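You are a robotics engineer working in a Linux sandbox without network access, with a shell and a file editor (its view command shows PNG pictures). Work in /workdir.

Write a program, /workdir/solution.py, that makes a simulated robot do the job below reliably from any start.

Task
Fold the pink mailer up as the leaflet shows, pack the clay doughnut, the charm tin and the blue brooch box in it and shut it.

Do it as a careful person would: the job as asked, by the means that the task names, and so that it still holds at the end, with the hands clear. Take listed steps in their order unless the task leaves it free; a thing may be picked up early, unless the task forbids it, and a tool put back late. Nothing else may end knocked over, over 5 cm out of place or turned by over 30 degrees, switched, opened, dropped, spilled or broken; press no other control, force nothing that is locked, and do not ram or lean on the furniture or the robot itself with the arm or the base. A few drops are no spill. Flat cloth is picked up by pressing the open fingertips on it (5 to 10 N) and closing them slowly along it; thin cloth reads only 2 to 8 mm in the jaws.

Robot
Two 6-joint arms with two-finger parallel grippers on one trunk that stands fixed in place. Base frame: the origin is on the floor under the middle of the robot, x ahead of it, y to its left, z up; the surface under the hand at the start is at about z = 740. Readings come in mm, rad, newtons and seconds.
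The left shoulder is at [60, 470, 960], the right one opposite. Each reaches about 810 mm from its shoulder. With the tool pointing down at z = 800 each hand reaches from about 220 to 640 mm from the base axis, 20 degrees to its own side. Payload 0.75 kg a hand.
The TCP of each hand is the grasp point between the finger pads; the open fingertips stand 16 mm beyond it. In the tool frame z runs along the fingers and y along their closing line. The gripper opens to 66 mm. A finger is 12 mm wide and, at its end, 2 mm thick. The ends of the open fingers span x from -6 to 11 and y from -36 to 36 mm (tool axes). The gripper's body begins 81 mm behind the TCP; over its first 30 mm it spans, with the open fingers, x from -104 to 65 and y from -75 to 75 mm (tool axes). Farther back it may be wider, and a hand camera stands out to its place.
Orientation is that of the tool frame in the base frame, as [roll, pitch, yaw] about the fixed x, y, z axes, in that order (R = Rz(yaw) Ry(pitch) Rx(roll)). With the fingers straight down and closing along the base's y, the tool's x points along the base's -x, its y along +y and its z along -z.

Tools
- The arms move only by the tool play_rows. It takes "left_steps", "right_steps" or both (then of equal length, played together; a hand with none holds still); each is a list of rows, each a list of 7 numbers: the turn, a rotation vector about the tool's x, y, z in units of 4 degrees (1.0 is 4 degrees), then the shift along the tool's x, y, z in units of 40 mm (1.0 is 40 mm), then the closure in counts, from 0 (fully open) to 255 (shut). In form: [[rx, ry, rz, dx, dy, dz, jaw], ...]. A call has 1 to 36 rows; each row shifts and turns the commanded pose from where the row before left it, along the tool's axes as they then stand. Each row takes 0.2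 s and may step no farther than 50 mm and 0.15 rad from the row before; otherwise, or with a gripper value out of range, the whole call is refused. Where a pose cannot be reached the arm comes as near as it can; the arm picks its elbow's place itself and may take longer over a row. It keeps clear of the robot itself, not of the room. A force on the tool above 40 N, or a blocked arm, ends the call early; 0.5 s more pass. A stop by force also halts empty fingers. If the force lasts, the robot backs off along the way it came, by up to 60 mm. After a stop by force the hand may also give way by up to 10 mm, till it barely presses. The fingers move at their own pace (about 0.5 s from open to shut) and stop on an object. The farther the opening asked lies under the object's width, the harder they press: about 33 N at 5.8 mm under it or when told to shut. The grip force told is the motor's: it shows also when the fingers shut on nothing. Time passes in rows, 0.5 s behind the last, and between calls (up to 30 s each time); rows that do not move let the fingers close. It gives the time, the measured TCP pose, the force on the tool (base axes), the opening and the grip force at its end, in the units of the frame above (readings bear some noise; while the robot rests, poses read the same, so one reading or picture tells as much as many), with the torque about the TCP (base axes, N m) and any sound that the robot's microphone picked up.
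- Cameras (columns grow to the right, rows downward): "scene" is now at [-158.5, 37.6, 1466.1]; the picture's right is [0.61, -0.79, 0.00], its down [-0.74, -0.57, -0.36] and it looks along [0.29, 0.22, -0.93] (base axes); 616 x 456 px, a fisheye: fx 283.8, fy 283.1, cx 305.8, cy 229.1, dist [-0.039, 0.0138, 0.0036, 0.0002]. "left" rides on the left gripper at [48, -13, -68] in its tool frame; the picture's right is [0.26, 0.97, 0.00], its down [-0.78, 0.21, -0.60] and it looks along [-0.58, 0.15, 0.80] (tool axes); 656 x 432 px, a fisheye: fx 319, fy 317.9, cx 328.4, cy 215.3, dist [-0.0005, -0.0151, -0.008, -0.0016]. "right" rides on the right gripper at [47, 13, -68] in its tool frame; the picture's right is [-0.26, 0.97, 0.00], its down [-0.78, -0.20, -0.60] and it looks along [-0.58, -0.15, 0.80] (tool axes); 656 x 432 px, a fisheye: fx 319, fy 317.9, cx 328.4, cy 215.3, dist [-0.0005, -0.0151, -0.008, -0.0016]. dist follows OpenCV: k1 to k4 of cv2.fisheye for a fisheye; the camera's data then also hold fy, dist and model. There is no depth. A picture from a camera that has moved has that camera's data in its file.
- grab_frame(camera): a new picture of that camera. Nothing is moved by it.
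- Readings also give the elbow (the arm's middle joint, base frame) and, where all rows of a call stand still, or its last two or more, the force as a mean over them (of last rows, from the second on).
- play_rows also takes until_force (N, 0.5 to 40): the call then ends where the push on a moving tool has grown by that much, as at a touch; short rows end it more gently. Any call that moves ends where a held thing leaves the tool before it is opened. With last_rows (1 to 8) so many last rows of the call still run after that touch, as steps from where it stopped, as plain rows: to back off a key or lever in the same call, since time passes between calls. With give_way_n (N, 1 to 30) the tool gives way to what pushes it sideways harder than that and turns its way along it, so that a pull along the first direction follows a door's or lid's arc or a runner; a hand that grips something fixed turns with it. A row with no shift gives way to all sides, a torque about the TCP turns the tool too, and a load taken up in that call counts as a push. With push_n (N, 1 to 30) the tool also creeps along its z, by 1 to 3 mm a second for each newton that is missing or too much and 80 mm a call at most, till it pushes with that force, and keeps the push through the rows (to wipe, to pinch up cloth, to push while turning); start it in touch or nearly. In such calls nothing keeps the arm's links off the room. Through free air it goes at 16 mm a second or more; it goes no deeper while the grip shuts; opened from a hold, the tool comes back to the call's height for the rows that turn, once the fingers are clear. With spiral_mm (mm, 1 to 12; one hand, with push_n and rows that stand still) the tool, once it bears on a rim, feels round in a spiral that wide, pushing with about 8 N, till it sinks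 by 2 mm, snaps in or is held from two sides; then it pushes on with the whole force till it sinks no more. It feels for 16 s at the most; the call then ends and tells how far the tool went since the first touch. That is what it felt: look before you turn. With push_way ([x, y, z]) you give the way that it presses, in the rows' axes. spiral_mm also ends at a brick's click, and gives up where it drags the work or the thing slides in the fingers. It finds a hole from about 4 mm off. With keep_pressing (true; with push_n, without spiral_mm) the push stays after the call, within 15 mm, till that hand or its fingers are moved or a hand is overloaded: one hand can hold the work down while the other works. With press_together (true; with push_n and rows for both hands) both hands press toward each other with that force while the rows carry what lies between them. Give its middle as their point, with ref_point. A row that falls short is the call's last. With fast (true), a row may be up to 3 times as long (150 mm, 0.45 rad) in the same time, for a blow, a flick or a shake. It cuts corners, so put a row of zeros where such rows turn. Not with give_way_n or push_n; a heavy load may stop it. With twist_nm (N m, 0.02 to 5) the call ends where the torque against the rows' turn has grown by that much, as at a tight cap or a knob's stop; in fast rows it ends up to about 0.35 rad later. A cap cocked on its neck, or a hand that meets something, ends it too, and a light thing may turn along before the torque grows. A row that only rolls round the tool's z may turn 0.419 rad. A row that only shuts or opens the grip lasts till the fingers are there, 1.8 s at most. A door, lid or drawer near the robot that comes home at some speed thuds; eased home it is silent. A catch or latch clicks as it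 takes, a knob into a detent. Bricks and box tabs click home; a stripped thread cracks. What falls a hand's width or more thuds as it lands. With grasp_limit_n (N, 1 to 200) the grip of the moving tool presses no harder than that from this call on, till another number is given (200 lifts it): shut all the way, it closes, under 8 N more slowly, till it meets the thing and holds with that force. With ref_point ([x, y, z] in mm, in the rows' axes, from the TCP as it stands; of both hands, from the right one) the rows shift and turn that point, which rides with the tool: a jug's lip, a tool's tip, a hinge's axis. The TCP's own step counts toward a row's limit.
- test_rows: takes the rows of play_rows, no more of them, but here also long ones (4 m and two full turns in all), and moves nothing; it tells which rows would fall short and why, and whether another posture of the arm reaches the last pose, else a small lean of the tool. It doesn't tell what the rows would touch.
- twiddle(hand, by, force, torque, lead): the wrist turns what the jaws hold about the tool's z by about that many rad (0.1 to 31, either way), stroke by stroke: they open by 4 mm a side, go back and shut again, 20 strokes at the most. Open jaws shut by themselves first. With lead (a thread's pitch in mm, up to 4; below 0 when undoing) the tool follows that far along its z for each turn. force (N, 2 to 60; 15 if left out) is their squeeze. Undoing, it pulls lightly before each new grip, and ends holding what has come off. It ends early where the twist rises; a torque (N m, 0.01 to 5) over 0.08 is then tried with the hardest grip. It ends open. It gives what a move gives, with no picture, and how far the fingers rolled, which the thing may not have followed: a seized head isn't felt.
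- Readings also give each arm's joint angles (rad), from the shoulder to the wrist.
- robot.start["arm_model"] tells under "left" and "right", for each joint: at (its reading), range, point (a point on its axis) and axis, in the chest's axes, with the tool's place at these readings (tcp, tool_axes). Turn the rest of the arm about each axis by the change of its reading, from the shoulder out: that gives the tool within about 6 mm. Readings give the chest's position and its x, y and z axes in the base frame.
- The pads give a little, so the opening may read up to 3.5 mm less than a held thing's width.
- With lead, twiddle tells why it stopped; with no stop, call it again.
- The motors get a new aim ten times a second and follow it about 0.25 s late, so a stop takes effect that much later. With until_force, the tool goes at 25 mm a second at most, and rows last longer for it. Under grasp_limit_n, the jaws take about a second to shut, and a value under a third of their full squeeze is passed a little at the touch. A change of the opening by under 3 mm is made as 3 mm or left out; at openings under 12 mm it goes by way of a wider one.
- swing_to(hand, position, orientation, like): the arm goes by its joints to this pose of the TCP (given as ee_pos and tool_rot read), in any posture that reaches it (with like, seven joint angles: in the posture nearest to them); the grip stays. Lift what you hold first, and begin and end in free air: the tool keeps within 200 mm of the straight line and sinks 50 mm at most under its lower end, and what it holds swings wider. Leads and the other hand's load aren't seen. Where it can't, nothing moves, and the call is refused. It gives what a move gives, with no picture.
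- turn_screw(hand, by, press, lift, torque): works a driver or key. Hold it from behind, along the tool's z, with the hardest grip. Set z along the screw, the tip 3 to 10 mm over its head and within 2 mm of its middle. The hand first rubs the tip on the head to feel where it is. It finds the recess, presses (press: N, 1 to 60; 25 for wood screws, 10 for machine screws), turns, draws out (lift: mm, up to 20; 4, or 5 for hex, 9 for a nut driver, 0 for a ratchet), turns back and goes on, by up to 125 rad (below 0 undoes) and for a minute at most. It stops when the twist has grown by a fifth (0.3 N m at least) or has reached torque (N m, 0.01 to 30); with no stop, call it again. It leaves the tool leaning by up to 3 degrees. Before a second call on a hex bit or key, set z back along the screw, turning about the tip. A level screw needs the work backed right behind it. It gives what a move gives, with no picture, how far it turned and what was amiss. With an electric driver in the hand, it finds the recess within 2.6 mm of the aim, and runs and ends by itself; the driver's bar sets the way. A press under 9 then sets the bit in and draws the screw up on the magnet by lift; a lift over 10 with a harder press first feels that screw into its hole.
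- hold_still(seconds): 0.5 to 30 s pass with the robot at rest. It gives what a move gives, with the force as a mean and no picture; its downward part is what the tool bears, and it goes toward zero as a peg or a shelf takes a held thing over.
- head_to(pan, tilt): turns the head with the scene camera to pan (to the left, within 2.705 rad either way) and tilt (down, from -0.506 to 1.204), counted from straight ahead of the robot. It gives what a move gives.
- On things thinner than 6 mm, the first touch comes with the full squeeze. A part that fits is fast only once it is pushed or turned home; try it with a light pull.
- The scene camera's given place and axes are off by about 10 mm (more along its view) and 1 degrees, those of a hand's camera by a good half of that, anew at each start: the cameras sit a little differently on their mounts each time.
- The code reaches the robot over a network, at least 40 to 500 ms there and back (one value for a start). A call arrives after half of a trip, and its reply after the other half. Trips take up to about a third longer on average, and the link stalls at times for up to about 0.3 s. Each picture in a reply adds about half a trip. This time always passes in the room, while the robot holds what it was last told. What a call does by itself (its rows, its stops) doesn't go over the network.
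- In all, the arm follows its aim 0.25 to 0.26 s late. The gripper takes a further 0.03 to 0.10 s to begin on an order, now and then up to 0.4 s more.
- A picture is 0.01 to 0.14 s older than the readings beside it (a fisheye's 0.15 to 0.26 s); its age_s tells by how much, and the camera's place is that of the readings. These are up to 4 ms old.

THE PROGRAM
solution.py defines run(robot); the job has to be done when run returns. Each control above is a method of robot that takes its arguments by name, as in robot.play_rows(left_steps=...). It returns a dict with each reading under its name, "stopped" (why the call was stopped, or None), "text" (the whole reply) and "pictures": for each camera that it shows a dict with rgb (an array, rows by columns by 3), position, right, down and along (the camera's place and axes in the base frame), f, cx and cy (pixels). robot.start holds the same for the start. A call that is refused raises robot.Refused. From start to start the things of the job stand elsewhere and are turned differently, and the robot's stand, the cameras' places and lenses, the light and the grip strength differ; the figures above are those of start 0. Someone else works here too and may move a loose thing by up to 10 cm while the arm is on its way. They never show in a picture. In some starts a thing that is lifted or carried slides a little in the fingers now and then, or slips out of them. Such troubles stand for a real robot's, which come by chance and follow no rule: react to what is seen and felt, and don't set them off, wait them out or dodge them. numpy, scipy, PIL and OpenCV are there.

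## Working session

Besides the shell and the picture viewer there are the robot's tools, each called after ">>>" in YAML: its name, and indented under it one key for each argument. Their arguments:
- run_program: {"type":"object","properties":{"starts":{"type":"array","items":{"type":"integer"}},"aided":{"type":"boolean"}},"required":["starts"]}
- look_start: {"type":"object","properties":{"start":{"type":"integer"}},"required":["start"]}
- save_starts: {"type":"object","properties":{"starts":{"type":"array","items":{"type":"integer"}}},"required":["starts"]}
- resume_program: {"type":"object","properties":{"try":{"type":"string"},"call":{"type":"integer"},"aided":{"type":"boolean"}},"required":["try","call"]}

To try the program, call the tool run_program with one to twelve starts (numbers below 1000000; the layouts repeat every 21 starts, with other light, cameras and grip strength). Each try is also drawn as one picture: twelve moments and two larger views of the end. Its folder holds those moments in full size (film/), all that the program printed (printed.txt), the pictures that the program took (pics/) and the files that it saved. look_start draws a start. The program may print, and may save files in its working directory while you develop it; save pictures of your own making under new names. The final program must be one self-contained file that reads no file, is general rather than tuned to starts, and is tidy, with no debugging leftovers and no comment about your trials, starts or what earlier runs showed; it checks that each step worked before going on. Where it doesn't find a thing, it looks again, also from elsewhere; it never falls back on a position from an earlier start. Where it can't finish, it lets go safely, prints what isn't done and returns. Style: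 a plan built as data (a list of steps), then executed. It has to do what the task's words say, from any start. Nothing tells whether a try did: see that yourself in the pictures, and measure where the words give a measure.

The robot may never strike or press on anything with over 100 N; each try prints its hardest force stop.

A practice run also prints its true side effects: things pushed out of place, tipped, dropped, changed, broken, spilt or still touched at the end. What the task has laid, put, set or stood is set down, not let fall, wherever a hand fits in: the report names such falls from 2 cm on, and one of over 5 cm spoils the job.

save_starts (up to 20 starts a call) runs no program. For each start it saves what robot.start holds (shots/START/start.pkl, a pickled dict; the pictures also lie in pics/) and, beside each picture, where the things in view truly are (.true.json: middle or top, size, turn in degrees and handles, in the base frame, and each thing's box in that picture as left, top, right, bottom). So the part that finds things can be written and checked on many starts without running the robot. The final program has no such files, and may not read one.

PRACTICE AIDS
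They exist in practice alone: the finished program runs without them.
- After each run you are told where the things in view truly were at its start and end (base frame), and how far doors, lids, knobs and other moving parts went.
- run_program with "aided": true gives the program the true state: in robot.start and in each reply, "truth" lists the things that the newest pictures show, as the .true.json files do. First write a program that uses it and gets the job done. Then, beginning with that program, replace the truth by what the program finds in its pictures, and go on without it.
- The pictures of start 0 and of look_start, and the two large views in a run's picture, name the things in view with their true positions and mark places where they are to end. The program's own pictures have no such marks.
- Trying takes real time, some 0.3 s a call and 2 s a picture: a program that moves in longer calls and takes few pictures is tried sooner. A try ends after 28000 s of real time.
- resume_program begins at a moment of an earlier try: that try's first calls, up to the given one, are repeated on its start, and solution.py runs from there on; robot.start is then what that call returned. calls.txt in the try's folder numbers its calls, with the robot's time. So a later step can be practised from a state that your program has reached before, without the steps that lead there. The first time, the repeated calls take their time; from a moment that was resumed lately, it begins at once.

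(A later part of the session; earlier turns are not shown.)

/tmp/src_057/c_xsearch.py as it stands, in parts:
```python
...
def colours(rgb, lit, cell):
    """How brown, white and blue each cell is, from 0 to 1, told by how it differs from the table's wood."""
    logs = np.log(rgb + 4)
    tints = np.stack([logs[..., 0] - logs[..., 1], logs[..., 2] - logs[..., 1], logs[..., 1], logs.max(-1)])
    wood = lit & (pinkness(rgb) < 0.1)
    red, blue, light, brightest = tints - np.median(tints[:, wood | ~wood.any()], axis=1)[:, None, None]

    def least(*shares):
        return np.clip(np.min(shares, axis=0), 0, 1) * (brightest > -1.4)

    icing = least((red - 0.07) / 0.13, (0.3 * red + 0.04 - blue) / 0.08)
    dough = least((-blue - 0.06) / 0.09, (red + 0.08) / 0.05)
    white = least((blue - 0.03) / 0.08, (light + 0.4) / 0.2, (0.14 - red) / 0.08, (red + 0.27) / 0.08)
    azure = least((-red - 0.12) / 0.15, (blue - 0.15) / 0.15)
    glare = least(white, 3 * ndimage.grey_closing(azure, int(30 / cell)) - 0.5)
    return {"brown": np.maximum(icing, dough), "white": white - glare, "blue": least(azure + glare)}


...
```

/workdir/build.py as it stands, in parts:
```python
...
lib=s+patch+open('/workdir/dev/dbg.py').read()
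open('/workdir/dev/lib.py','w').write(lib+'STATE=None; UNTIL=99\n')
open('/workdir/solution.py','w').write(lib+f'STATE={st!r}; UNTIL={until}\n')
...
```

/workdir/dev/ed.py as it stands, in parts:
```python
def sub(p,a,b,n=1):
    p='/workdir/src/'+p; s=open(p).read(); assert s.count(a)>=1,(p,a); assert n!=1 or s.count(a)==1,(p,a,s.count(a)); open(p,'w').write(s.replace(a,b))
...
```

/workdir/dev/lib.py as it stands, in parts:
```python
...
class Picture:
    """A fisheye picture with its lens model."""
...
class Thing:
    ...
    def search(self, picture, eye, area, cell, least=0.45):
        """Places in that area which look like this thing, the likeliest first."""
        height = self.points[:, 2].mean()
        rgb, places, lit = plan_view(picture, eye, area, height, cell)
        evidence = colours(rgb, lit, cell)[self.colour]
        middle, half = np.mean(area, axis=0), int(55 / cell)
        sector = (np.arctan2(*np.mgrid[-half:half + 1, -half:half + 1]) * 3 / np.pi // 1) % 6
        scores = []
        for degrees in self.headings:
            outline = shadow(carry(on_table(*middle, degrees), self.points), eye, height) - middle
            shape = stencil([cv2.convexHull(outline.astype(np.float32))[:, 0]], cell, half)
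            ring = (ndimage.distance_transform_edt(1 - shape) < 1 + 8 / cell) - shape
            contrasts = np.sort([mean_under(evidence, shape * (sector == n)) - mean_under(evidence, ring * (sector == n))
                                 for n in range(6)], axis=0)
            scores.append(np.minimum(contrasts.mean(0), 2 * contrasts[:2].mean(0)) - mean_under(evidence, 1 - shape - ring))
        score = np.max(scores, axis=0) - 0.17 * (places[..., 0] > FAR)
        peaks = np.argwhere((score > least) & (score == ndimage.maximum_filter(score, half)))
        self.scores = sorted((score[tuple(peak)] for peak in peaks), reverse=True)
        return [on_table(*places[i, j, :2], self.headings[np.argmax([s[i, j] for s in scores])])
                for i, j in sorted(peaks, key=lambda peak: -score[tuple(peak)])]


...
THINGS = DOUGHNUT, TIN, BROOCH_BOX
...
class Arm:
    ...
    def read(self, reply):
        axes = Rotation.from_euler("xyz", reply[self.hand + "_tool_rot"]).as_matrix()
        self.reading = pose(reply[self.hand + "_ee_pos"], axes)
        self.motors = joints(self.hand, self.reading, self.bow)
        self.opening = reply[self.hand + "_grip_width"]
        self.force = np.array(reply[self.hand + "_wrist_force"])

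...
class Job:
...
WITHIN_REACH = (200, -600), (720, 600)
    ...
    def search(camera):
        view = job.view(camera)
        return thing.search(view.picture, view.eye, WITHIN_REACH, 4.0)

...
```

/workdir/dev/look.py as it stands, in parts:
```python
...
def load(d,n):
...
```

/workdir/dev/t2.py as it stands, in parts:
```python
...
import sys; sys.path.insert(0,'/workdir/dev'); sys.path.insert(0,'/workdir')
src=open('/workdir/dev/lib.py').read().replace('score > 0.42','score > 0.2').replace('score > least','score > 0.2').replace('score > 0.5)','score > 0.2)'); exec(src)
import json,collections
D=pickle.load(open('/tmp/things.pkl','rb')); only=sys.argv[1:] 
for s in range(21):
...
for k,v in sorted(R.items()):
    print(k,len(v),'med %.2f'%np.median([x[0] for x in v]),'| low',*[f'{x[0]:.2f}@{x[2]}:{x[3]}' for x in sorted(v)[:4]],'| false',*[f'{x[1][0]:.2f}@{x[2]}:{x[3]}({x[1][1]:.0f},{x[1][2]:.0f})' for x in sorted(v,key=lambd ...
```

View /tmp/a.png

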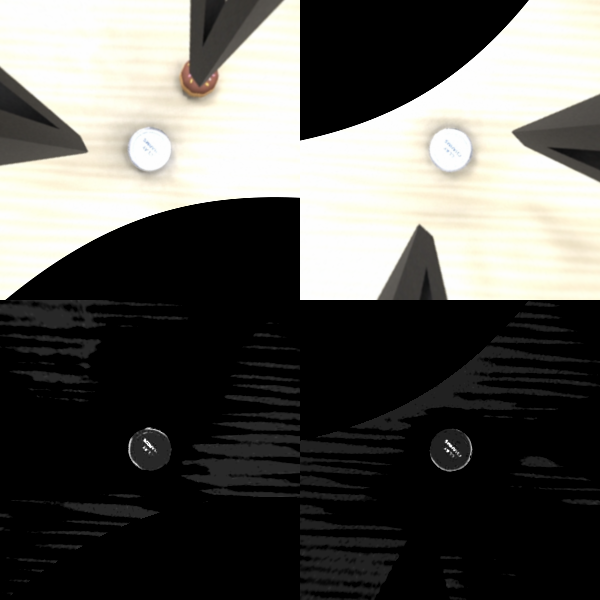

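```bash
cd /workdir && python3 - <<'E'
import sys; sys.path.insert(0,'dev')
from ed import *
sub('src/c_xsearch.py','''    glare = least(white, 3 * ndimage.grey_closing(azure, int(30 / cell)) - 0.5)
''','''    lightness = logs.min(-1)
    burnt_out = least((rgb.min(-1) - 238) / 10, (ndimage.white_tophat(lightness, int(50 / cell)) - 0.08) / 0.08)
    white = np.maximum(white, burnt_out)
    glare = least(white, 3 * ndimage.grey_closing(azure, int(30 / cell)) - 0.5)
''')
E
python3 build.py && python3 dev/t2.py; python3 dev/t3.py 057_start71:68:ch 057_start71:502:ch 057_start71:523:ch 050_start32:38:ch 055_start54:537:ch
```

```text
('blue br', 'locat', False) 2 med 0.35 | low 0.00@13:79 0.69@13:83 | false 0.00@13:79(0,0) 0.00@13:83(0,0)
('blue br', 'locat', True) 20 med 0.76 | low 0.45@13:77 0.50@13:55 0.74@20:123 0.74@20:178 | false 0.00@0:35(0,0) 0.00@0:53(0,0)
('blue br', 'look_', False) 243 med 0.87 | low 0.48@50:540 0.56@51:548 0.59@46:563 0.61@48:504 | false 0.00@0:90(0,0) 0.00@0:92(0,0)
('blue br', 'pack', False) 5 med 0.80 | low 0.63@35:515 0.73@36:500 0.80@32:604 0.92@30:560 | false 0.00@30:560(0,0) 0.00@31:557(0,0)
('blue br', 'searc', True) 221 med 0.74 | low 0.63@29:51 0.63@29:34 0.64@29:87 0.64@29:70 | false 0.00@22:35(0,0) 0.00@22:55(0,0)
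('blue br', 'shot', True) 21 med 0.75 | low 0.00@5:0 0.64@8:0 0.66@14:0 0.67@12:0 | false 0.67@5:0(524,376) 0.00@0:0(0,0)
('charm t', 'locat', True) 20 med 0.79 | low 0.65@0:52 0.74@20:211 0.75@20:194 0.75@20:160 | false 0.33@0:87(700,508) 0.31@0:34(700,508)
('charm t', 'look_', False) 437 med 0.85 | low 0.00@32:38 0.00@54:537 0.00@71:68 0.00@71:502 | false 0.89@59:67(500,-448) 0.85@74:38(550,-150)
('charm t', 'pack', False) 10 med 0.73 | low 0.00@30:560 0.00@32:604 0.00@35:515 0.22@31:557 | false 0.35@36:481(218,121) 0.34@35:515(350,81)
('charm t', 'searc', True) 224 med 0.80 | low 0.53@43:586 0.57@43:52 0.61@43:52 0.61@43:71 | false 0.41@24:34(696,20) 0.41@24:53(696,20)
('charm t', 'shot', True) 21 med 0.79 | low 0.00@5:0 0.33@3:0 0.39@15:0 0.42@19:0 | false 0.71@5:0(540,-176) 0.44@11:0(696,256)
('clay do', 'locat', False) 2 med 0.81 | low 0.79@20:57 0.82@20:81 | false 0.00@20:57(0,0) 0.00@20:81(0,0)
('clay do', 'locat', True) 20 med 0.76 | low 0.00@20:55 0.00@20:79 0.73@0:33 0.74@0:51 | false 0.00@0:33(0,0) 0.00@0:51(0,0)
('clay do', 'look_', False) 433 med 0.77 | low 0.00@59:49 0.41@43:636 0.43@70:38 0.48@29:53 | false 0.82@59:49(418,-405) 0.33@66:574(428,-36)
('clay do', 'pack', False) 15 med 0.75 | low 0.50@31:537 0.60@35:494 0.64@35:476 0.71@35:515 | false 0.22@31:519(412,-26) 0.00@30:517(0,0)
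('clay do', 'searc', False) 12 med 0.62 | low 0.00@43:133 0.00@43:85 0.00@43:109 0.57@43:136 | false 0.31@43:109(620,-112) 0.29@43:85(624,-116)
('clay do', 'searc', True) 220 med 0.76 | low 0.47@43:128 0.48@43:104 0.49@43:80 0.69@48:32 | false 0.25@43:104(432,-580) 0.21@43:80(436,-580)
('clay do', 'shot', True) 21 med 0.74 | low 0.43@7:0 0.46@9:0 0.48@19:0 0.53@18:0 | false 0.00@0:0(0,0) 0.00@1:0(0,0)
057_start71:68:ch [(array([0., 0.]), 0.21)]
057_start71:502:ch [(array([0., 0.]), 0.15)]
057_start71:523:ch [(array([0., 0.]), 0.48)]
050_start32:38:ch [(array([ 9., 33.]), 0.19)]
055_start54:537:ch []Traceback (most recent call last):
  File "<stdin>", line 3, in <module>
  File "/workdir/dev/ed.py", line 2, in sub
    p='/workdir/src/'+p; s=open(p).read(); assert s.count(a)>=1,(p,a); assert n!=1 or s.count(a)==1,(p,a,s.count(a)); open(p,'w').write(s.replace(a,b))
                           ~~~~^^^
FileNotFoundError: [Errno 2] No such file or directory: '/workdir/src/src/c_xsearch.py'
```

View /tmp/a.png

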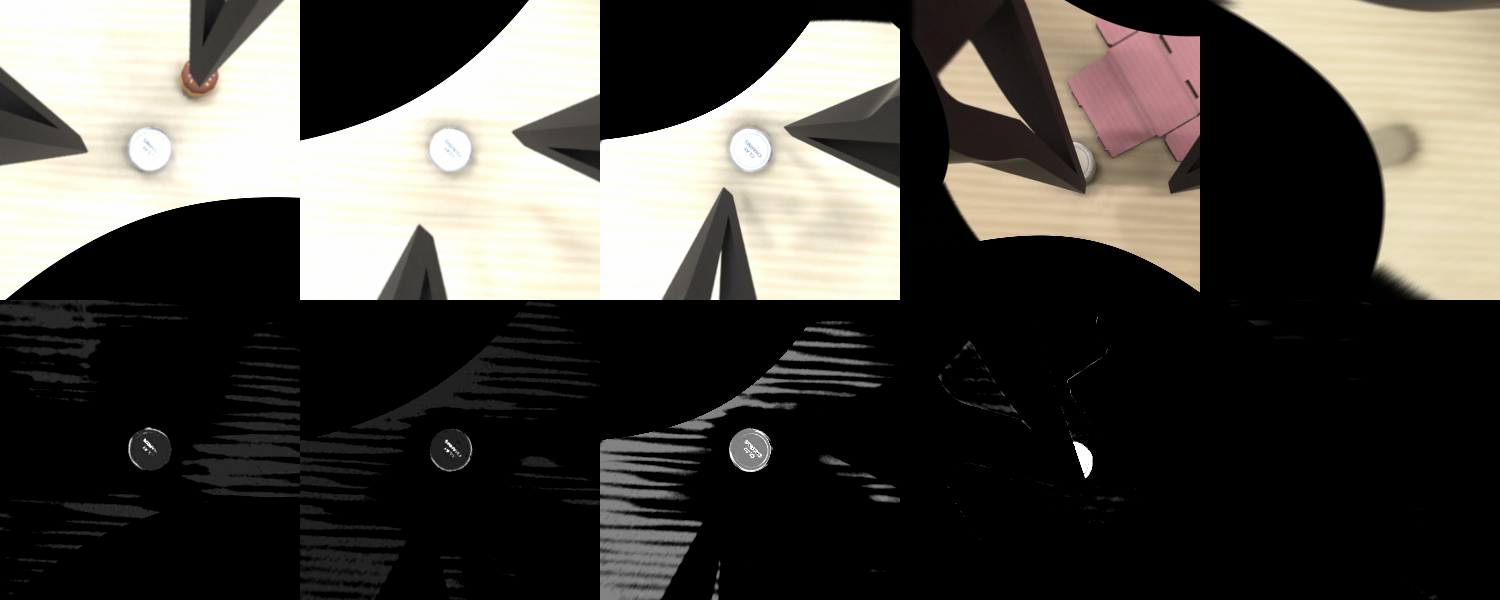

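```bash
cd /workdir && python3 - <<'E'
import sys; sys.path.insert(0,'dev')
from ed import *
sub('c_xsearch.py','''    glare = least(white, 3 * ndimage.grey_closing(azure, int(30 / cell)) - 0.5)
''','''    burnt_out = least((rgb.min(-1) - 238) / 10, (ndimage.white_tophat(logs.min(-1), int(50 / cell)) - 0.08) / 0.08)
    white = np.maximum(white, burnt_out)
    glare = least(white, 3 * ndimage.grey_closing(azure, int(30 / cell)) - 0.5)
''')
E
python3 build.py && python3 dev/t2.py; python3 dev/t3.py 057_start71:68:ch 057_start71:502:ch 057_start71:523:ch
```

```text
('blue br', 'locat', False) 2 med 0.35 | low 0.00@13:79 0.69@13:83 | false 0.00@13:79(0,0) 0.00@13:83(0,0)
('blue br', 'locat', True) 20 med 0.76 | low 0.45@13:77 0.50@13:55 0.74@20:123 0.74@20:178 | false 0.00@0:35(0,0) 0.00@0:53(0,0)
('blue br', 'look_', False) 243 med 0.87 | low 0.48@50:540 0.56@51:548 0.59@46:563 0.61@48:504 | false 0.00@0:90(0,0) 0.00@0:92(0,0)
('blue br', 'pack', False) 5 med 0.80 | low 0.63@35:515 0.73@36:500 0.80@32:604 0.92@30:560 | false 0.00@30:560(0,0) 0.00@31:557(0,0)
('blue br', 'searc', True) 221 med 0.74 | low 0.63@29:51 0.63@29:34 0.64@29:87 0.64@29:70 | false 0.00@22:35(0,0) 0.00@22:55(0,0)
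('blue br', 'shot', True) 21 med 0.75 | low 0.00@5:0 0.64@8:0 0.66@14:0 0.67@12:0 | false 0.67@5:0(524,376) 0.00@0:0(0,0)
('charm t', 'locat', True) 20 med 0.79 | low 0.65@0:52 0.74@20:211 0.75@20:194 0.75@20:160 | false 0.33@0:87(700,508) 0.31@0:34(700,508)
('charm t', 'look_', False) 437 med 0.85 | low 0.00@32:38 0.00@54:537 0.00@71:515 0.00@73:490 | false 0.89@59:67(500,-448) 0.85@74:38(550,-150)
('charm t', 'pack', False) 10 med 0.73 | low 0.00@30:560 0.00@32:604 0.00@35:515 0.22@31:557 | false 0.35@36:481(218,121) 0.34@35:515(350,81)
('charm t', 'searc', True) 224 med 0.80 | low 0.53@43:586 0.57@43:52 0.61@43:52 0.61@43:71 | false 0.41@24:34(696,20) 0.41@24:53(696,20)
('charm t', 'shot', True) 21 med 0.79 | low 0.00@5:0 0.33@3:0 0.39@15:0 0.42@19:0 | false 0.71@5:0(540,-176) 0.44@11:0(696,256)
('clay do', 'locat', False) 2 med 0.81 | low 0.79@20:57 0.82@20:81 | false 0.00@20:57(0,0) 0.00@20:81(0,0)
('clay do', 'locat', True) 20 med 0.76 | low 0.00@20:55 0.00@20:79 0.73@0:33 0.74@0:51 | false 0.00@0:33(0,0) 0.00@0:51(0,0)
('clay do', 'look_', False) 433 med 0.77 | low 0.00@59:49 0.41@43:636 0.43@70:38 0.48@29:53 | false 0.82@59:49(418,-405) 0.33@66:574(428,-36)
('clay do', 'pack', False) 15 med 0.75 | low 0.50@31:537 0.60@35:494 0.64@35:476 0.71@35:515 | false 0.22@31:519(412,-26) 0.00@30:517(0,0)
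('clay do', 'searc', False) 12 med 0.62 | low 0.00@43:133 0.00@43:85 0.00@43:109 0.57@43:136 | false 0.31@43:109(620,-112) 0.29@43:85(624,-116)
('clay do', 'searc', True) 220 med 0.76 | low 0.47@43:128 0.48@43:104 0.49@43:80 0.69@48:32 | false 0.25@43:104(432,-580) 0.21@43:80(436,-580)
('clay do', 'shot', True) 21 med 0.74 | low 0.43@7:0 0.46@9:0 0.48@19:0 0.53@18:0 | false 0.00@0:0(0,0) 0.00@1:0(0,0)
057_start71:68:ch [(array([-3.,  0.]), 0.76), (array([ 60., -27.]), 0.31)]
057_start71:502:ch [(array([0., 0.]), 0.68), (array([-54., -12.]), 0.31)]
057_start71:523:ch [(array([0., 0.]), 0.73), (array([-60.,  12.]), 0.29)]
```

View /tmp/a.png

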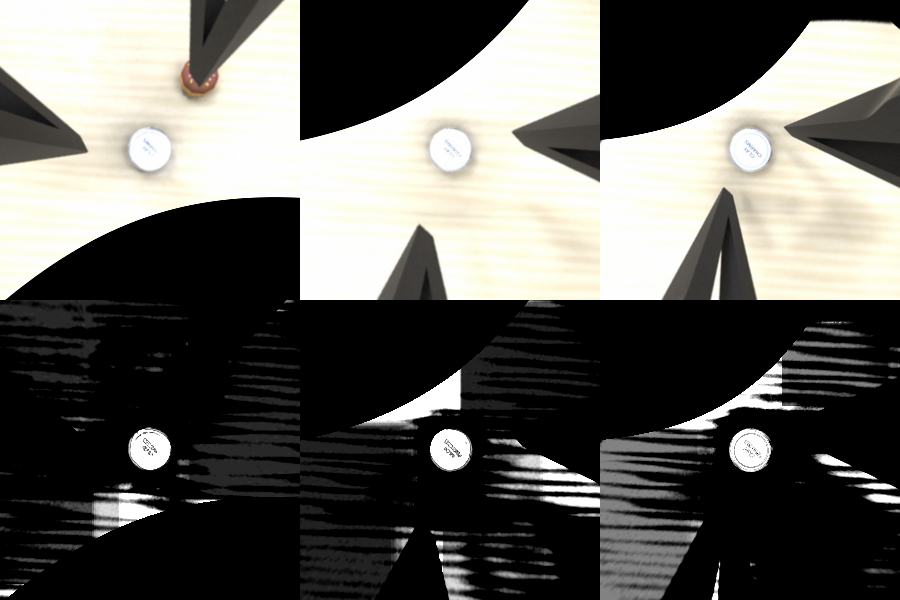

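```bash
cd /workdir && diff -r src /tmp/src_057; cat > dev/t4.py <<'E'
"""Thing.search under synthetic over- and under-exposure"""
import sys; sys.path.insert(0,'/workdir/dev'); sys.path.insert(0,'/workdir')
exec(open('/workdir/dev/lib.py').read().replace('score > least','score > 0.2'))
import collections
D=pickle.load(open('/tmp/things.pkl','rb'))[::5]
R=collections.defaultdict(list)
for d,n,cam,data,eye,name,t,wh in D:
    th=next(x for x in THINGS if x.name[:7]==name); rgb=cv2.imdecode(data['rgb'],1); c=np.array(t['centre'][:2]); base=None
    for gain in (1,0.7,1.15,1.3):
        p=Picture({**data,'rgb':np.clip(rgb*float(gain),0,255).astype(np.uint8)})
        F=th.search(p,eye,*((WITHIN_REACH,4.0) if wh in('locate','search') else ((c-140,c+160),3.0)))
        e=[np.linalg.norm(f[:2,3]-c) for f in F]
        true=max([s for s,x in zip(th.scores,e) if x<22],default=0); false=max([s for s,x in zip(th.scores,e) if x>=22],default=0)
        if gain==1 and true<0.45: break
        R[name,cam[0]=='s',gain].append((true,false,d[9:],n))
for k,v in sorted(R.items()):
    print(k,len(v),'med %.2f'%np.median([x[0] for x in v]),'missed',sum(x[0]<0.45 for x in v),'wrong',sum(x[1]>max(0.45,x[0]) for x in v),*[f'{x[0]:.2f}@{x[2]}:{x[3]}' for x in sorted(v)[:3]])
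E
python3 dev/t4.py
```

```text
diff -r src/c_xsearch.py /tmp/src_057/c_xsearch.py
68,69d67
<     burnt_out = least((rgb.min(-1) - 238) / 10, (ndimage.white_tophat(logs.min(-1), int(50 / cell)) - 0.08) / 0.08)
<     white = np.maximum(white, burnt_out)
('blue br', False, 0.7) 46 med 0.87 missed 0 wrong 0 0.48@50:540 0.67@59:501 0.78@27:541
('blue br', False, 1) 46 med 0.87 missed 0 wrong 0 0.48@50:540 0.67@59:501 0.78@27:541
('blue br', False, 1.15) 46 med 0.87 missed 1 wrong 0 0.00@59:501 0.49@50:540 0.70@69:88
('blue br', False, 1.3) 46 med 0.86 missed 2 wrong 0 0.00@59:501 0.38@69:88 0.48@50:540
('blue br', True, 0.7) 54 med 0.74 missed 0 wrong 0 0.67@38:52 0.68@35:34 0.68@31:75
('blue br', True, 1) 54 med 0.74 missed 0 wrong 0 0.67@38:52 0.68@35:34 0.68@31:75
('blue br', True, 1.15) 54 med 0.72 missed 2 wrong 0 0.27@48:55 0.40@35:34 0.54@50:100
('blue br', True, 1.3) 54 med 0.60 missed 19 wrong 0 0.00@22:55 0.00@30:34 0.00@35:34
('charm t', False, 0.7) 91 med 0.85 missed 1 wrong 0 0.00@71:68 0.49@43:582 0.59@36:500
('charm t', False, 1) 91 med 0.86 missed 0 wrong 0 0.48@43:582 0.59@36:500 0.71@24:498
('charm t', False, 1.15) 91 med 0.85 missed 1 wrong 0 0.00@43:582 0.56@43:49 0.57@43:49
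('charm t', False, 1.3) 91 med 0.82 missed 4 wrong 0 0.00@43:582 0.00@71:68 0.39@73:488
('charm t', True, 0.7) 55 med 0.80 missed 0 wrong 0 0.64@59:33 0.66@43:618 0.67@71:33
('charm t', True, 1) 55 med 0.80 missed 0 wrong 0 0.65@59:33 0.65@43:618 0.67@71:33
('charm t', True, 1.15) 55 med 0.81 missed 4 wrong 0 0.00@63:73 0.27@59:33 0.34@30:53
('charm t', True, 1.3) 55 med 0.65 missed 22 wrong 8 0.00@70:96 0.00@59:33 0.00@43:618
('clay do', False, 0.7) 90 med 0.77 missed 0 wrong 0 0.63@43:91 0.64@43:115 0.65@43:139
('clay do', False, 1) 90 med 0.77 missed 0 wrong 0 0.62@43:91 0.64@43:115 0.64@43:647
('clay do', False, 1.15) 90 med 0.77 missed 3 wrong 0 0.32@58:70 0.44@43:91 0.45@43:647
('clay do', False, 1.3) 90 med 0.77 missed 8 wrong 0 0.00@44:56 0.00@43:670 0.00@0:75
('clay do', True, 0.7) 39 med 0.76 missed 0 wrong 0 0.69@32:92 0.70@46:95 0.71@67:70
('clay do', True, 1) 39 med 0.76 missed 0 wrong 0 0.69@32:92 0.71@46:95 0.72@67:70
('clay do', True, 1.15) 39 med 0.77 missed 0 wrong 0 0.70@32:92 0.71@46:95 0.72@67:70
('clay do', True, 1.3) 39 med 0.81 missed 1 wrong 0 0.25@52:79 0.67@30:72 0.70@32:92
```

```bash
cd /workdir && cat src/a_geom.py src/b_model.py src/c_vision.py
```

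```text
import re

import cv2
import numpy as np
from scipy import ndimage
from scipy.optimize import least_squares
from scipy.spatial.distance import cdist
from scipy.spatial.transform import Rotation

# ---------------------------------------------------------------- geometry
# Lengths are in mm. A pose is a 4x4 matrix.

TABLE = 740.0
X, Y, Z = np.eye(3)


class Trouble(Exception):
    """A step did not have the effect that it should have."""


def unit(v):
    v = np.asarray(v, float)
    return v / (np.linalg.norm(v, axis=-1, keepdims=True) + 1e-12)


def sin(degrees):
    return np.sin(np.radians(degrees))


def cos(degrees):
    return np.cos(np.radians(degrees))


def turn(vector):
    return cv2.Rodrigues(np.asarray(vector, float))[0]


def turn_of(matrix):
    return Rotation.from_matrix(matrix[:3, :3]).as_rotvec()


def pose(place=(0, 0, 0), axes=np.eye(3)):
    result = np.eye(4)
    result[:3, :3], result[:3, 3] = axes, place
    return result


def inverse(frame):
    return pose(-frame[:3, 3] @ frame[:3, :3], frame[:3, :3].T)


def carry(frame, points):
    return np.asarray(points, float) @ frame[:3, :3].T + frame[:3, 3]


def nudge(six):
    """A small pose change from three mm and three mrad."""
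    return pose(six[:3], turn(six[3:] / 1000))


def nudge_of(frame):
    return np.r_[frame[:3, 3], 1000 * turn_of(frame)]


def on_table(x, y, degrees):
    return pose((x, y, TABLE), turn(Z * np.radians(degrees)))


def heading(frame):
    return np.degrees(np.arctan2(frame[1, 0], frame[0, 0]))


# ---------------------------------------------------------------- arm kinematics

SIDE = {"left": 1, "right": -1}
OTHER = {"left": "right", "right": "left"}
ELBOW = np.array([59.55, 0, 300.0])
FOREARM, HAND = 300.0, 199.8
TIP = np.array([2.8, 0, 15.4])
OPEN = 66.0
DECK_EDGE, DECK_TOP = 180.0, 840.0


def shoulder(hand):
    return np.array([60, 470 * SIDE[hand], 960.0])


def chain(hand, q):
    """The pose of the TCP, and a point on and the direction of each joint's axis."""
    frames = [np.eye(3)]
    for axis, angle in zip((Z, Y, Y, Z, Y, Z), q):
        frames.append(frames[-1] @ turn(axis * angle))
    root = shoulder(hand)
    elbow = root + frames[2] @ ELBOW
    wrist = elbow + frames[3][:, 2] * FOREARM
    axes = np.array([f @ a for f, a in zip(frames, (Z, Y, Y, Z, Y, Z))])
    return pose(wrist + frames[6][:, 2] * HAND, frames[6]), np.array([root, root, elbow] + [wrist] * 3), axes


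def forward(hand, q):
    return chain(hand, q)[0]


def joints(hand, tcp, bow=1):
    """The joint angles for a pose, with the wrist bent forward (bow 1) or backward (bow -1)."""
    wrist = carry(tcp, -HAND * Z) - shoulder(hand)
    upper, bend = np.linalg.norm(ELBOW), np.arctan2(ELBOW[0], ELBOW[2])
    span = min(np.linalg.norm(wrist), upper + FOREARM - 1)
    waist = np.arctan2(wrist[1], wrist[0])
    lift = np.arccos((upper ** 2 + span ** 2 - FOREARM ** 2) / (2 * upper * span))
    lean = np.arctan2(np.hypot(*wrist[:2]), wrist[2]) - lift - bend
    elbow = np.arccos((span ** 2 - upper ** 2 - FOREARM ** 2) / (2 * upper * FOREARM)) + bend
    w = (turn(Z * waist) @ turn(Y * (lean + elbow))).T @ tcp[:3, :3]
    return np.array([waist, lean, elbow, np.arctan2(bow * w[1, 2], bow * w[0, 2]),
                     bow * np.arccos(np.clip(w[2, 2], -1, 1)), np.arctan2(bow * w[2, 1], -bow * w[2, 0])])


def hand_parts(opening):
    """The corners of the blocks that make up a hand, in the tool's frame."""
    def block(near, far):
        return np.array([(x, y, z) for xs, ys, z in (near, far) for x in xs for y in ys], float)

    parts = [block((xs, (-half, half), zs[0]), (xs, (-half, half), zs[1])) for xs, half, zs in (
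        ((-25, 25), 75, (-81, -105)), ((-108, -25), 25, (-100, -145)),
        ((38, 65), 22, (-62, -95)), ((-32, 32), 32, (-105, -HAND)))]
    tip, knuckle = ((-2.2, 7.8), (0, 1.8), 15.4), ((-21, 21), (5, 26), -38)
    for finger in block(tip, knuckle), block(((-21, 30), (5, 26), -38), ((-28, 28), (5, 27), -81)):
        parts += [(finger + Y * opening / 2) * (1, s, 1) for s in (1, -1)]
    return parts


def edge_points(block):
    return np.concatenate([np.linspace(block[a], block[a | bit], 6)
                           for a in range(8) for bit in (1, 2, 4) if not a & bit])


def hand_points(opening):
    return np.concatenate([edge_points(block) for block in hand_parts(opening)])


OPEN_HAND = hand_points(OPEN)


def leeway(hand, tip, bow=1):
    """How far, in mm, a pose of the fingertips is from the robot's deck and from the arm's limits."""
    tcp = tip @ pose(-TIP)
    q, points = joints(hand, tcp, bow), carry(tcp, OPEN_HAND)
    return min(np.maximum(points[:, 0] - DECK_EDGE, points[:, 2] - DECK_TOP).min(),
               600 - np.linalg.norm(carry(tcp, -HAND * Z) - shoulder(hand)),
               300 * (1.2 - q[1]), 300 * (3.05 - q[2]), 80 * (3 - abs(q[3])), 80 * (3 - abs(q[5])),
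               150 * (abs(q[4]) - 0.08), 150 * (2.15 - q[4]), 150 * (q[4] + 1.8))


# ---------------------------------------------------------------- the mailer's die-cut
# Mailer frame: origin under the middle of the floor, x toward the lid, y to the left.

CARD = 3.0
FRONT, SIDEWALL, HEIGHT, LID, TUCK = 56.5, 88.3, 53.0, 109.7, 219.1
EAR_CREASE, WING_CREASE = 85.0, 77.0


def mirrored(half):
    return half + [(x, -y) for x, y in reversed(half)]


def die_cut():
    """Each panel's parent, a point on and the axis of its crease, and its flat outline."""
    panels = {
        "floor": (None, None, None, mirrored([(-FRONT, SIDEWALL), (FRONT, SIDEWALL)])),
        "front": ("floor", (-FRONT, 0), Y,
                  mirrored([(-99.5, 5), (-109.5, 12.2), (-109.5, EAR_CREASE), (-FRONT, EAR_CREASE)])),
        "back": ("floor", (FRONT, 0), -Y, mirrored([(FRONT, EAR_CREASE), (LID, EAR_CREASE)])),
        "lid": ("back", (LID, 0), -Y, mirrored([(LID, WING_CREASE), (TUCK, WING_CREASE)])),
        "tuck": ("lid", (TUCK, 0), -Y,
                 mirrored([(TUCK, 72.7), (247, 72.5), (254.2, 70.2), (260.1, 65.6), (264, 60), (266.6, 52.9)])),
    }
    ear = [(60.5, EAR_CREASE), (60.5, 134), (64, 137.7), (92.2, 137.7), (106.2, 112.2), (107.8, EAR_CREASE)]
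    wing = [(113, WING_CREASE), (114.9, 87.3), (123.2, 98.3), (137.6, 109.7), (159.3, 121.2), (198.1, 121.1),
            (213.4, WING_CREASE)]
    for hand, s in SIDE.items():
        for name, parent, crease, outline in (
                ("front ear", "front", EAR_CREASE, [(-x, y) for x, y in reversed(ear)]),
                ("back ear", "back", EAR_CREASE, ear),
                ("wing", "lid", WING_CREASE, wing),
                ("outer", "floor", SIDEWALL, [(-58, SIDEWALL), (-58, 141.2), (58, 141.2), (58, SIDEWALL)]),
                ("top", hand + " outer", 141.2, [(-54.5, 141.2), (-54, 148.2), (54, 148.2), (54.5, 141.2)]),
                ("inner", hand + " top", 148.2, [(-54, 148.2), (-51, 199.9), (51, 199.9), (54, 148.2)])):
            panels[hand + " " + name] = (parent, (0, s * crease), s * X, [(x, s * y) for x, y in outline][::s])
    return {name: (*rest, np.array(outline, float)) for name, (*rest, outline) in panels.items()}


PANELS = die_cut()
CREASES = [name for name in PANELS if name != "floor"]


def panel_frames(folds):
    """What carries each panel from the flat blank to its place, for crease angles in degrees."""
    frames = {"floor": np.eye(4)}
    for name in CREASES:
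        parent, point, axis, _ = PANELS[name]
        pivot, axes = np.array([*point, CARD / 2]), turn(axis * np.radians(folds.get(name, 0.0)))
        frames[name] = frames[parent] @ pose(pivot - axes @ pivot, axes)
    return frames


def within(outline, points):
    a, b = outline, np.roll(outline, -1, 0)
    x, y = points[..., 0, None], points[..., 1, None]
    crossing = a[:, 0] + (y - a[:, 1]) * (b[:, 0] - a[:, 0]) / (b[:, 1] - a[:, 1] + 1e-9)
    return (((a[:, 1] > y) != (b[:, 1] > y)) & (x < crossing)).sum(-1) % 2 == 1


def rim_points(name, spacing=2.5):
    """Points along a panel's outline, their outward normals, and whether the card is cut there."""
    outline = PANELS[name][3]
    points, normals = [], []
    for a, b in zip(outline, np.roll(outline, -1, 0)):
        along = unit(b - a)
        for t in np.arange(3, np.linalg.norm(b - a) - 2.9, spacing):
            points.append(a + t * along)
            normals.append((-along[1], along[0]))
    points, normals = np.array(points), np.array(normals)
    cut = ~np.any([within(other[3], points + normals) for other in PANELS.values()], axis=0)
    keep = ~((np.abs(points[:, 1]) > 199) & (np.abs(np.abs(points[:, 0]) - 30) < 13))
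    flat = np.zeros((keep.sum(), 1))
    return np.hstack([points[keep], flat + CARD]), np.hstack([normals[keep], flat]), cut[keep]


RIMS = {name: rim_points(name) for name in PANELS}


def blank_rim():
    """The points of the flat blank's outline that have bare table beside them."""
    points, normals, _ = (np.concatenate(part) for part in zip(*RIMS.values()))
    free = ~np.any([within(panel[3], (points + 7 * normals)[:, :2]) for panel in PANELS.values()], axis=0)
    free &= (points[:, 0] > -90) | (np.abs(points[:, 1]) > 14)
    return points[free], normals[free]


# ---------------------------------------------------------------- pictures

class Picture:
    """A fisheye picture with its lens model."""

    def __init__(self, data):
        self.rgb = cv2.GaussianBlur(np.asarray(data["rgb"], np.float32), (0, 0), 0.8)
        self.focal = np.array([data["f"], data["fy"]])
        self.centre = np.array([data["cx"], data["cy"]])
        self.dist = np.r_[np.asarray(data["dist"])[::-1], 1]
        u, _, v = np.linalg.svd(np.c_[data["right"], data["down"], data["along"]])
        self.told = pose(data["position"], u @ v)

    def project(self, eye, points):
        p = carry(inverse(eye), points)
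        radius = np.hypot(p[..., 0], p[..., 1]) + 1e-9
        angle = np.arctan2(radius, p[..., 2])
        bent = angle * np.polyval(self.dist, np.minimum(angle, 1.3) ** 2)
        return self.centre + self.focal * p[..., :2] * (bent / radius)[..., None]

    def rays(self, eye, pixels):
        p = (np.asarray(pixels, float) - self.centre) / self.focal
        bent = angle = np.linalg.norm(p, axis=-1, keepdims=True) + 1e-9
        for _ in range(8):
            angle = bent / np.polyval(self.dist, np.minimum(angle, 1.3) ** 2)
        return np.concatenate([np.sin(angle) * p / bent, np.cos(angle)], -1) @ eye[:3, :3].T

    def sample(self, pixels):
        return sample(self.rgb, pixels)

    def across(self, eye, points, tangents, outward):
        """Where edge points lie in the picture, and the picture's direction across the edge."""
        pixels = self.project(eye, points)
        across = unit((self.project(eye, points + 0.5 * tangents) - pixels)[:, ::-1] * (1, -1))
        sign = ((self.project(eye, points + 0.5 * outward) - pixels) * across).sum(1)
        return pixels, across * np.where(sign < 0, -1, 1)[:, None]


def sample(layers, pixels):
    if not len(pixels):
        return np.zeros((*pixels.shape[:2], layers.shape[2]))
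    return cv2.remap(layers, pixels.astype(np.float32), None, cv2.INTER_LINEAR)


def behind_deck(origin, points):
    """Whether the robot's own deck hides these points from a camera."""
    share = np.clip((DECK_TOP - points[..., 2]) / np.maximum(origin[2] - points[..., 2], 1), 0, 1)
    return points[..., 0] + share * (origin[0] - points[..., 0]) < DECK_EDGE + 4


def rose(rgb):
    """How far a colour leans to magenta; about zero for wood and for all greys."""
    return rgb @ np.array([0.67, -1, 0.33], np.float32)


def pinkness(rgb):
    return rose(rgb) / (rgb.max(-1) + 1)


def find_blank_edges(picture, eye, points, normals, reach):
    pixels, across = picture.across(eye, points, np.cross(Z, normals), normals)
    steps = np.arange(-reach - 4, reach + 4.01, 0.5)
    strip = picture.sample(pixels[:, None] + across[:, None] * steps[:, None])
    pink, light, tint = pinkness(strip), strip.max(-1), rose(strip)
    lit = light > 0.4 * np.percentile(light, 90)
    if lit.sum() < 100:
        return np.zeros(len(points), bool), pixels, across
    low, high = np.percentile(pink[lit], [15, 85])
    middle = (low + high) / 2
    fall = np.maximum(tint[:, 7:-9] - tint[:, 9:-7], 0)
    rated = fall * (lit[:, :-16] & lit[:, 16:] & (pink[:, :-16] > middle + 0.02) & (pink[:, 16:] < middle - 0.02))
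    weight = fall ** 2 * (np.abs(np.arange(fall.shape[1]) - rated.argmax(1)[:, None]) <= 3)
    shift = (weight * steps[8:-8]).sum(1) / (weight.sum(1) + 1e-9)
    return rated.max(1) > 3, pixels + across * shift[:, None], across


def sight_blank(picture, eye, reaches):
    """The camera's pose over the flat blank and its covariance, from a guess; None if it isn't seen."""
    points, normals = blank_rim()
    for reach in reaches:
        seen, pixels, across = find_blank_edges(picture, eye, points, normals, reach)
        if seen.sum() < 60:
            return None

        def misses(six):
            miss = (picture.project(eye @ nudge(six), points[seen]) - pixels[seen]) * across[seen]
            return np.r_[miss.sum(1), six * reach * np.repeat([0.005, 0.001], 3)]

        fit = least_squares(misses, np.zeros(6), loss="cauchy", f_scale=reach / 6, x_scale=np.repeat([1, 5], 3))
        eye = eye @ nudge(fit.x)
    if (np.abs(fit.fun) < 0.7).mean() < 0.75:
        return None
    return eye, 0.5 * np.linalg.inv(fit.jac.T @ fit.jac)


def finger_outline(opening):
    """Points on the open fingers' outline as the hand's camera sees it: place, tangent, outward."""
    rows = []
    for start, tangent, outward, lengths in (
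            ((-2.2, 0.07, 15.4), (-0.355, 0.098, -1), (-1, -1, 0), np.arange(3, 52, 3)),
            ((-2.2, 0.07, 15.4), (1, 0, 0), (0, -1, 1), np.arange(2.5, 8, 1.25)),
            ((7.8, 1.77, 15.4), (0.198, 0.444, -1), (1, 1, 0), np.arange(3, 34, 2))):
        for flip in ((1, 1, 1), (1, -1, 1)):
            rows += [np.array([start + n * np.array(tangent) + Y * opening / 2, tangent, outward]) * flip
                     for n in lengths]
    return np.moveaxis(np.array(rows), 1, 0)


def find_finger_edges(picture, mount, opening, reach):
    points, tangents, outward = finger_outline(opening)
    pixels, across = picture.across(mount, points, tangents, outward)
    steps = np.arange(-reach - 0.5, reach + 0.6, 0.5)
    light = picture.sample(pixels[:, None] + across[:, None] * steps[:, None]).max(-1)
    rise = np.maximum(light[:, 2:] - light[:, :-2], 0)
    weight = rise ** 2 * (np.abs(np.arange(rise.shape[1]) - rise.argmax(1)[:, None]) <= 3)
    shift = (weight * steps[1:-1]).sum(1) / (weight.sum(1) + 1e-9)
    seen = rise.max(1) > 12
    return points[seen], (pixels + across * shift[:, None])[seen], across[seen]
```

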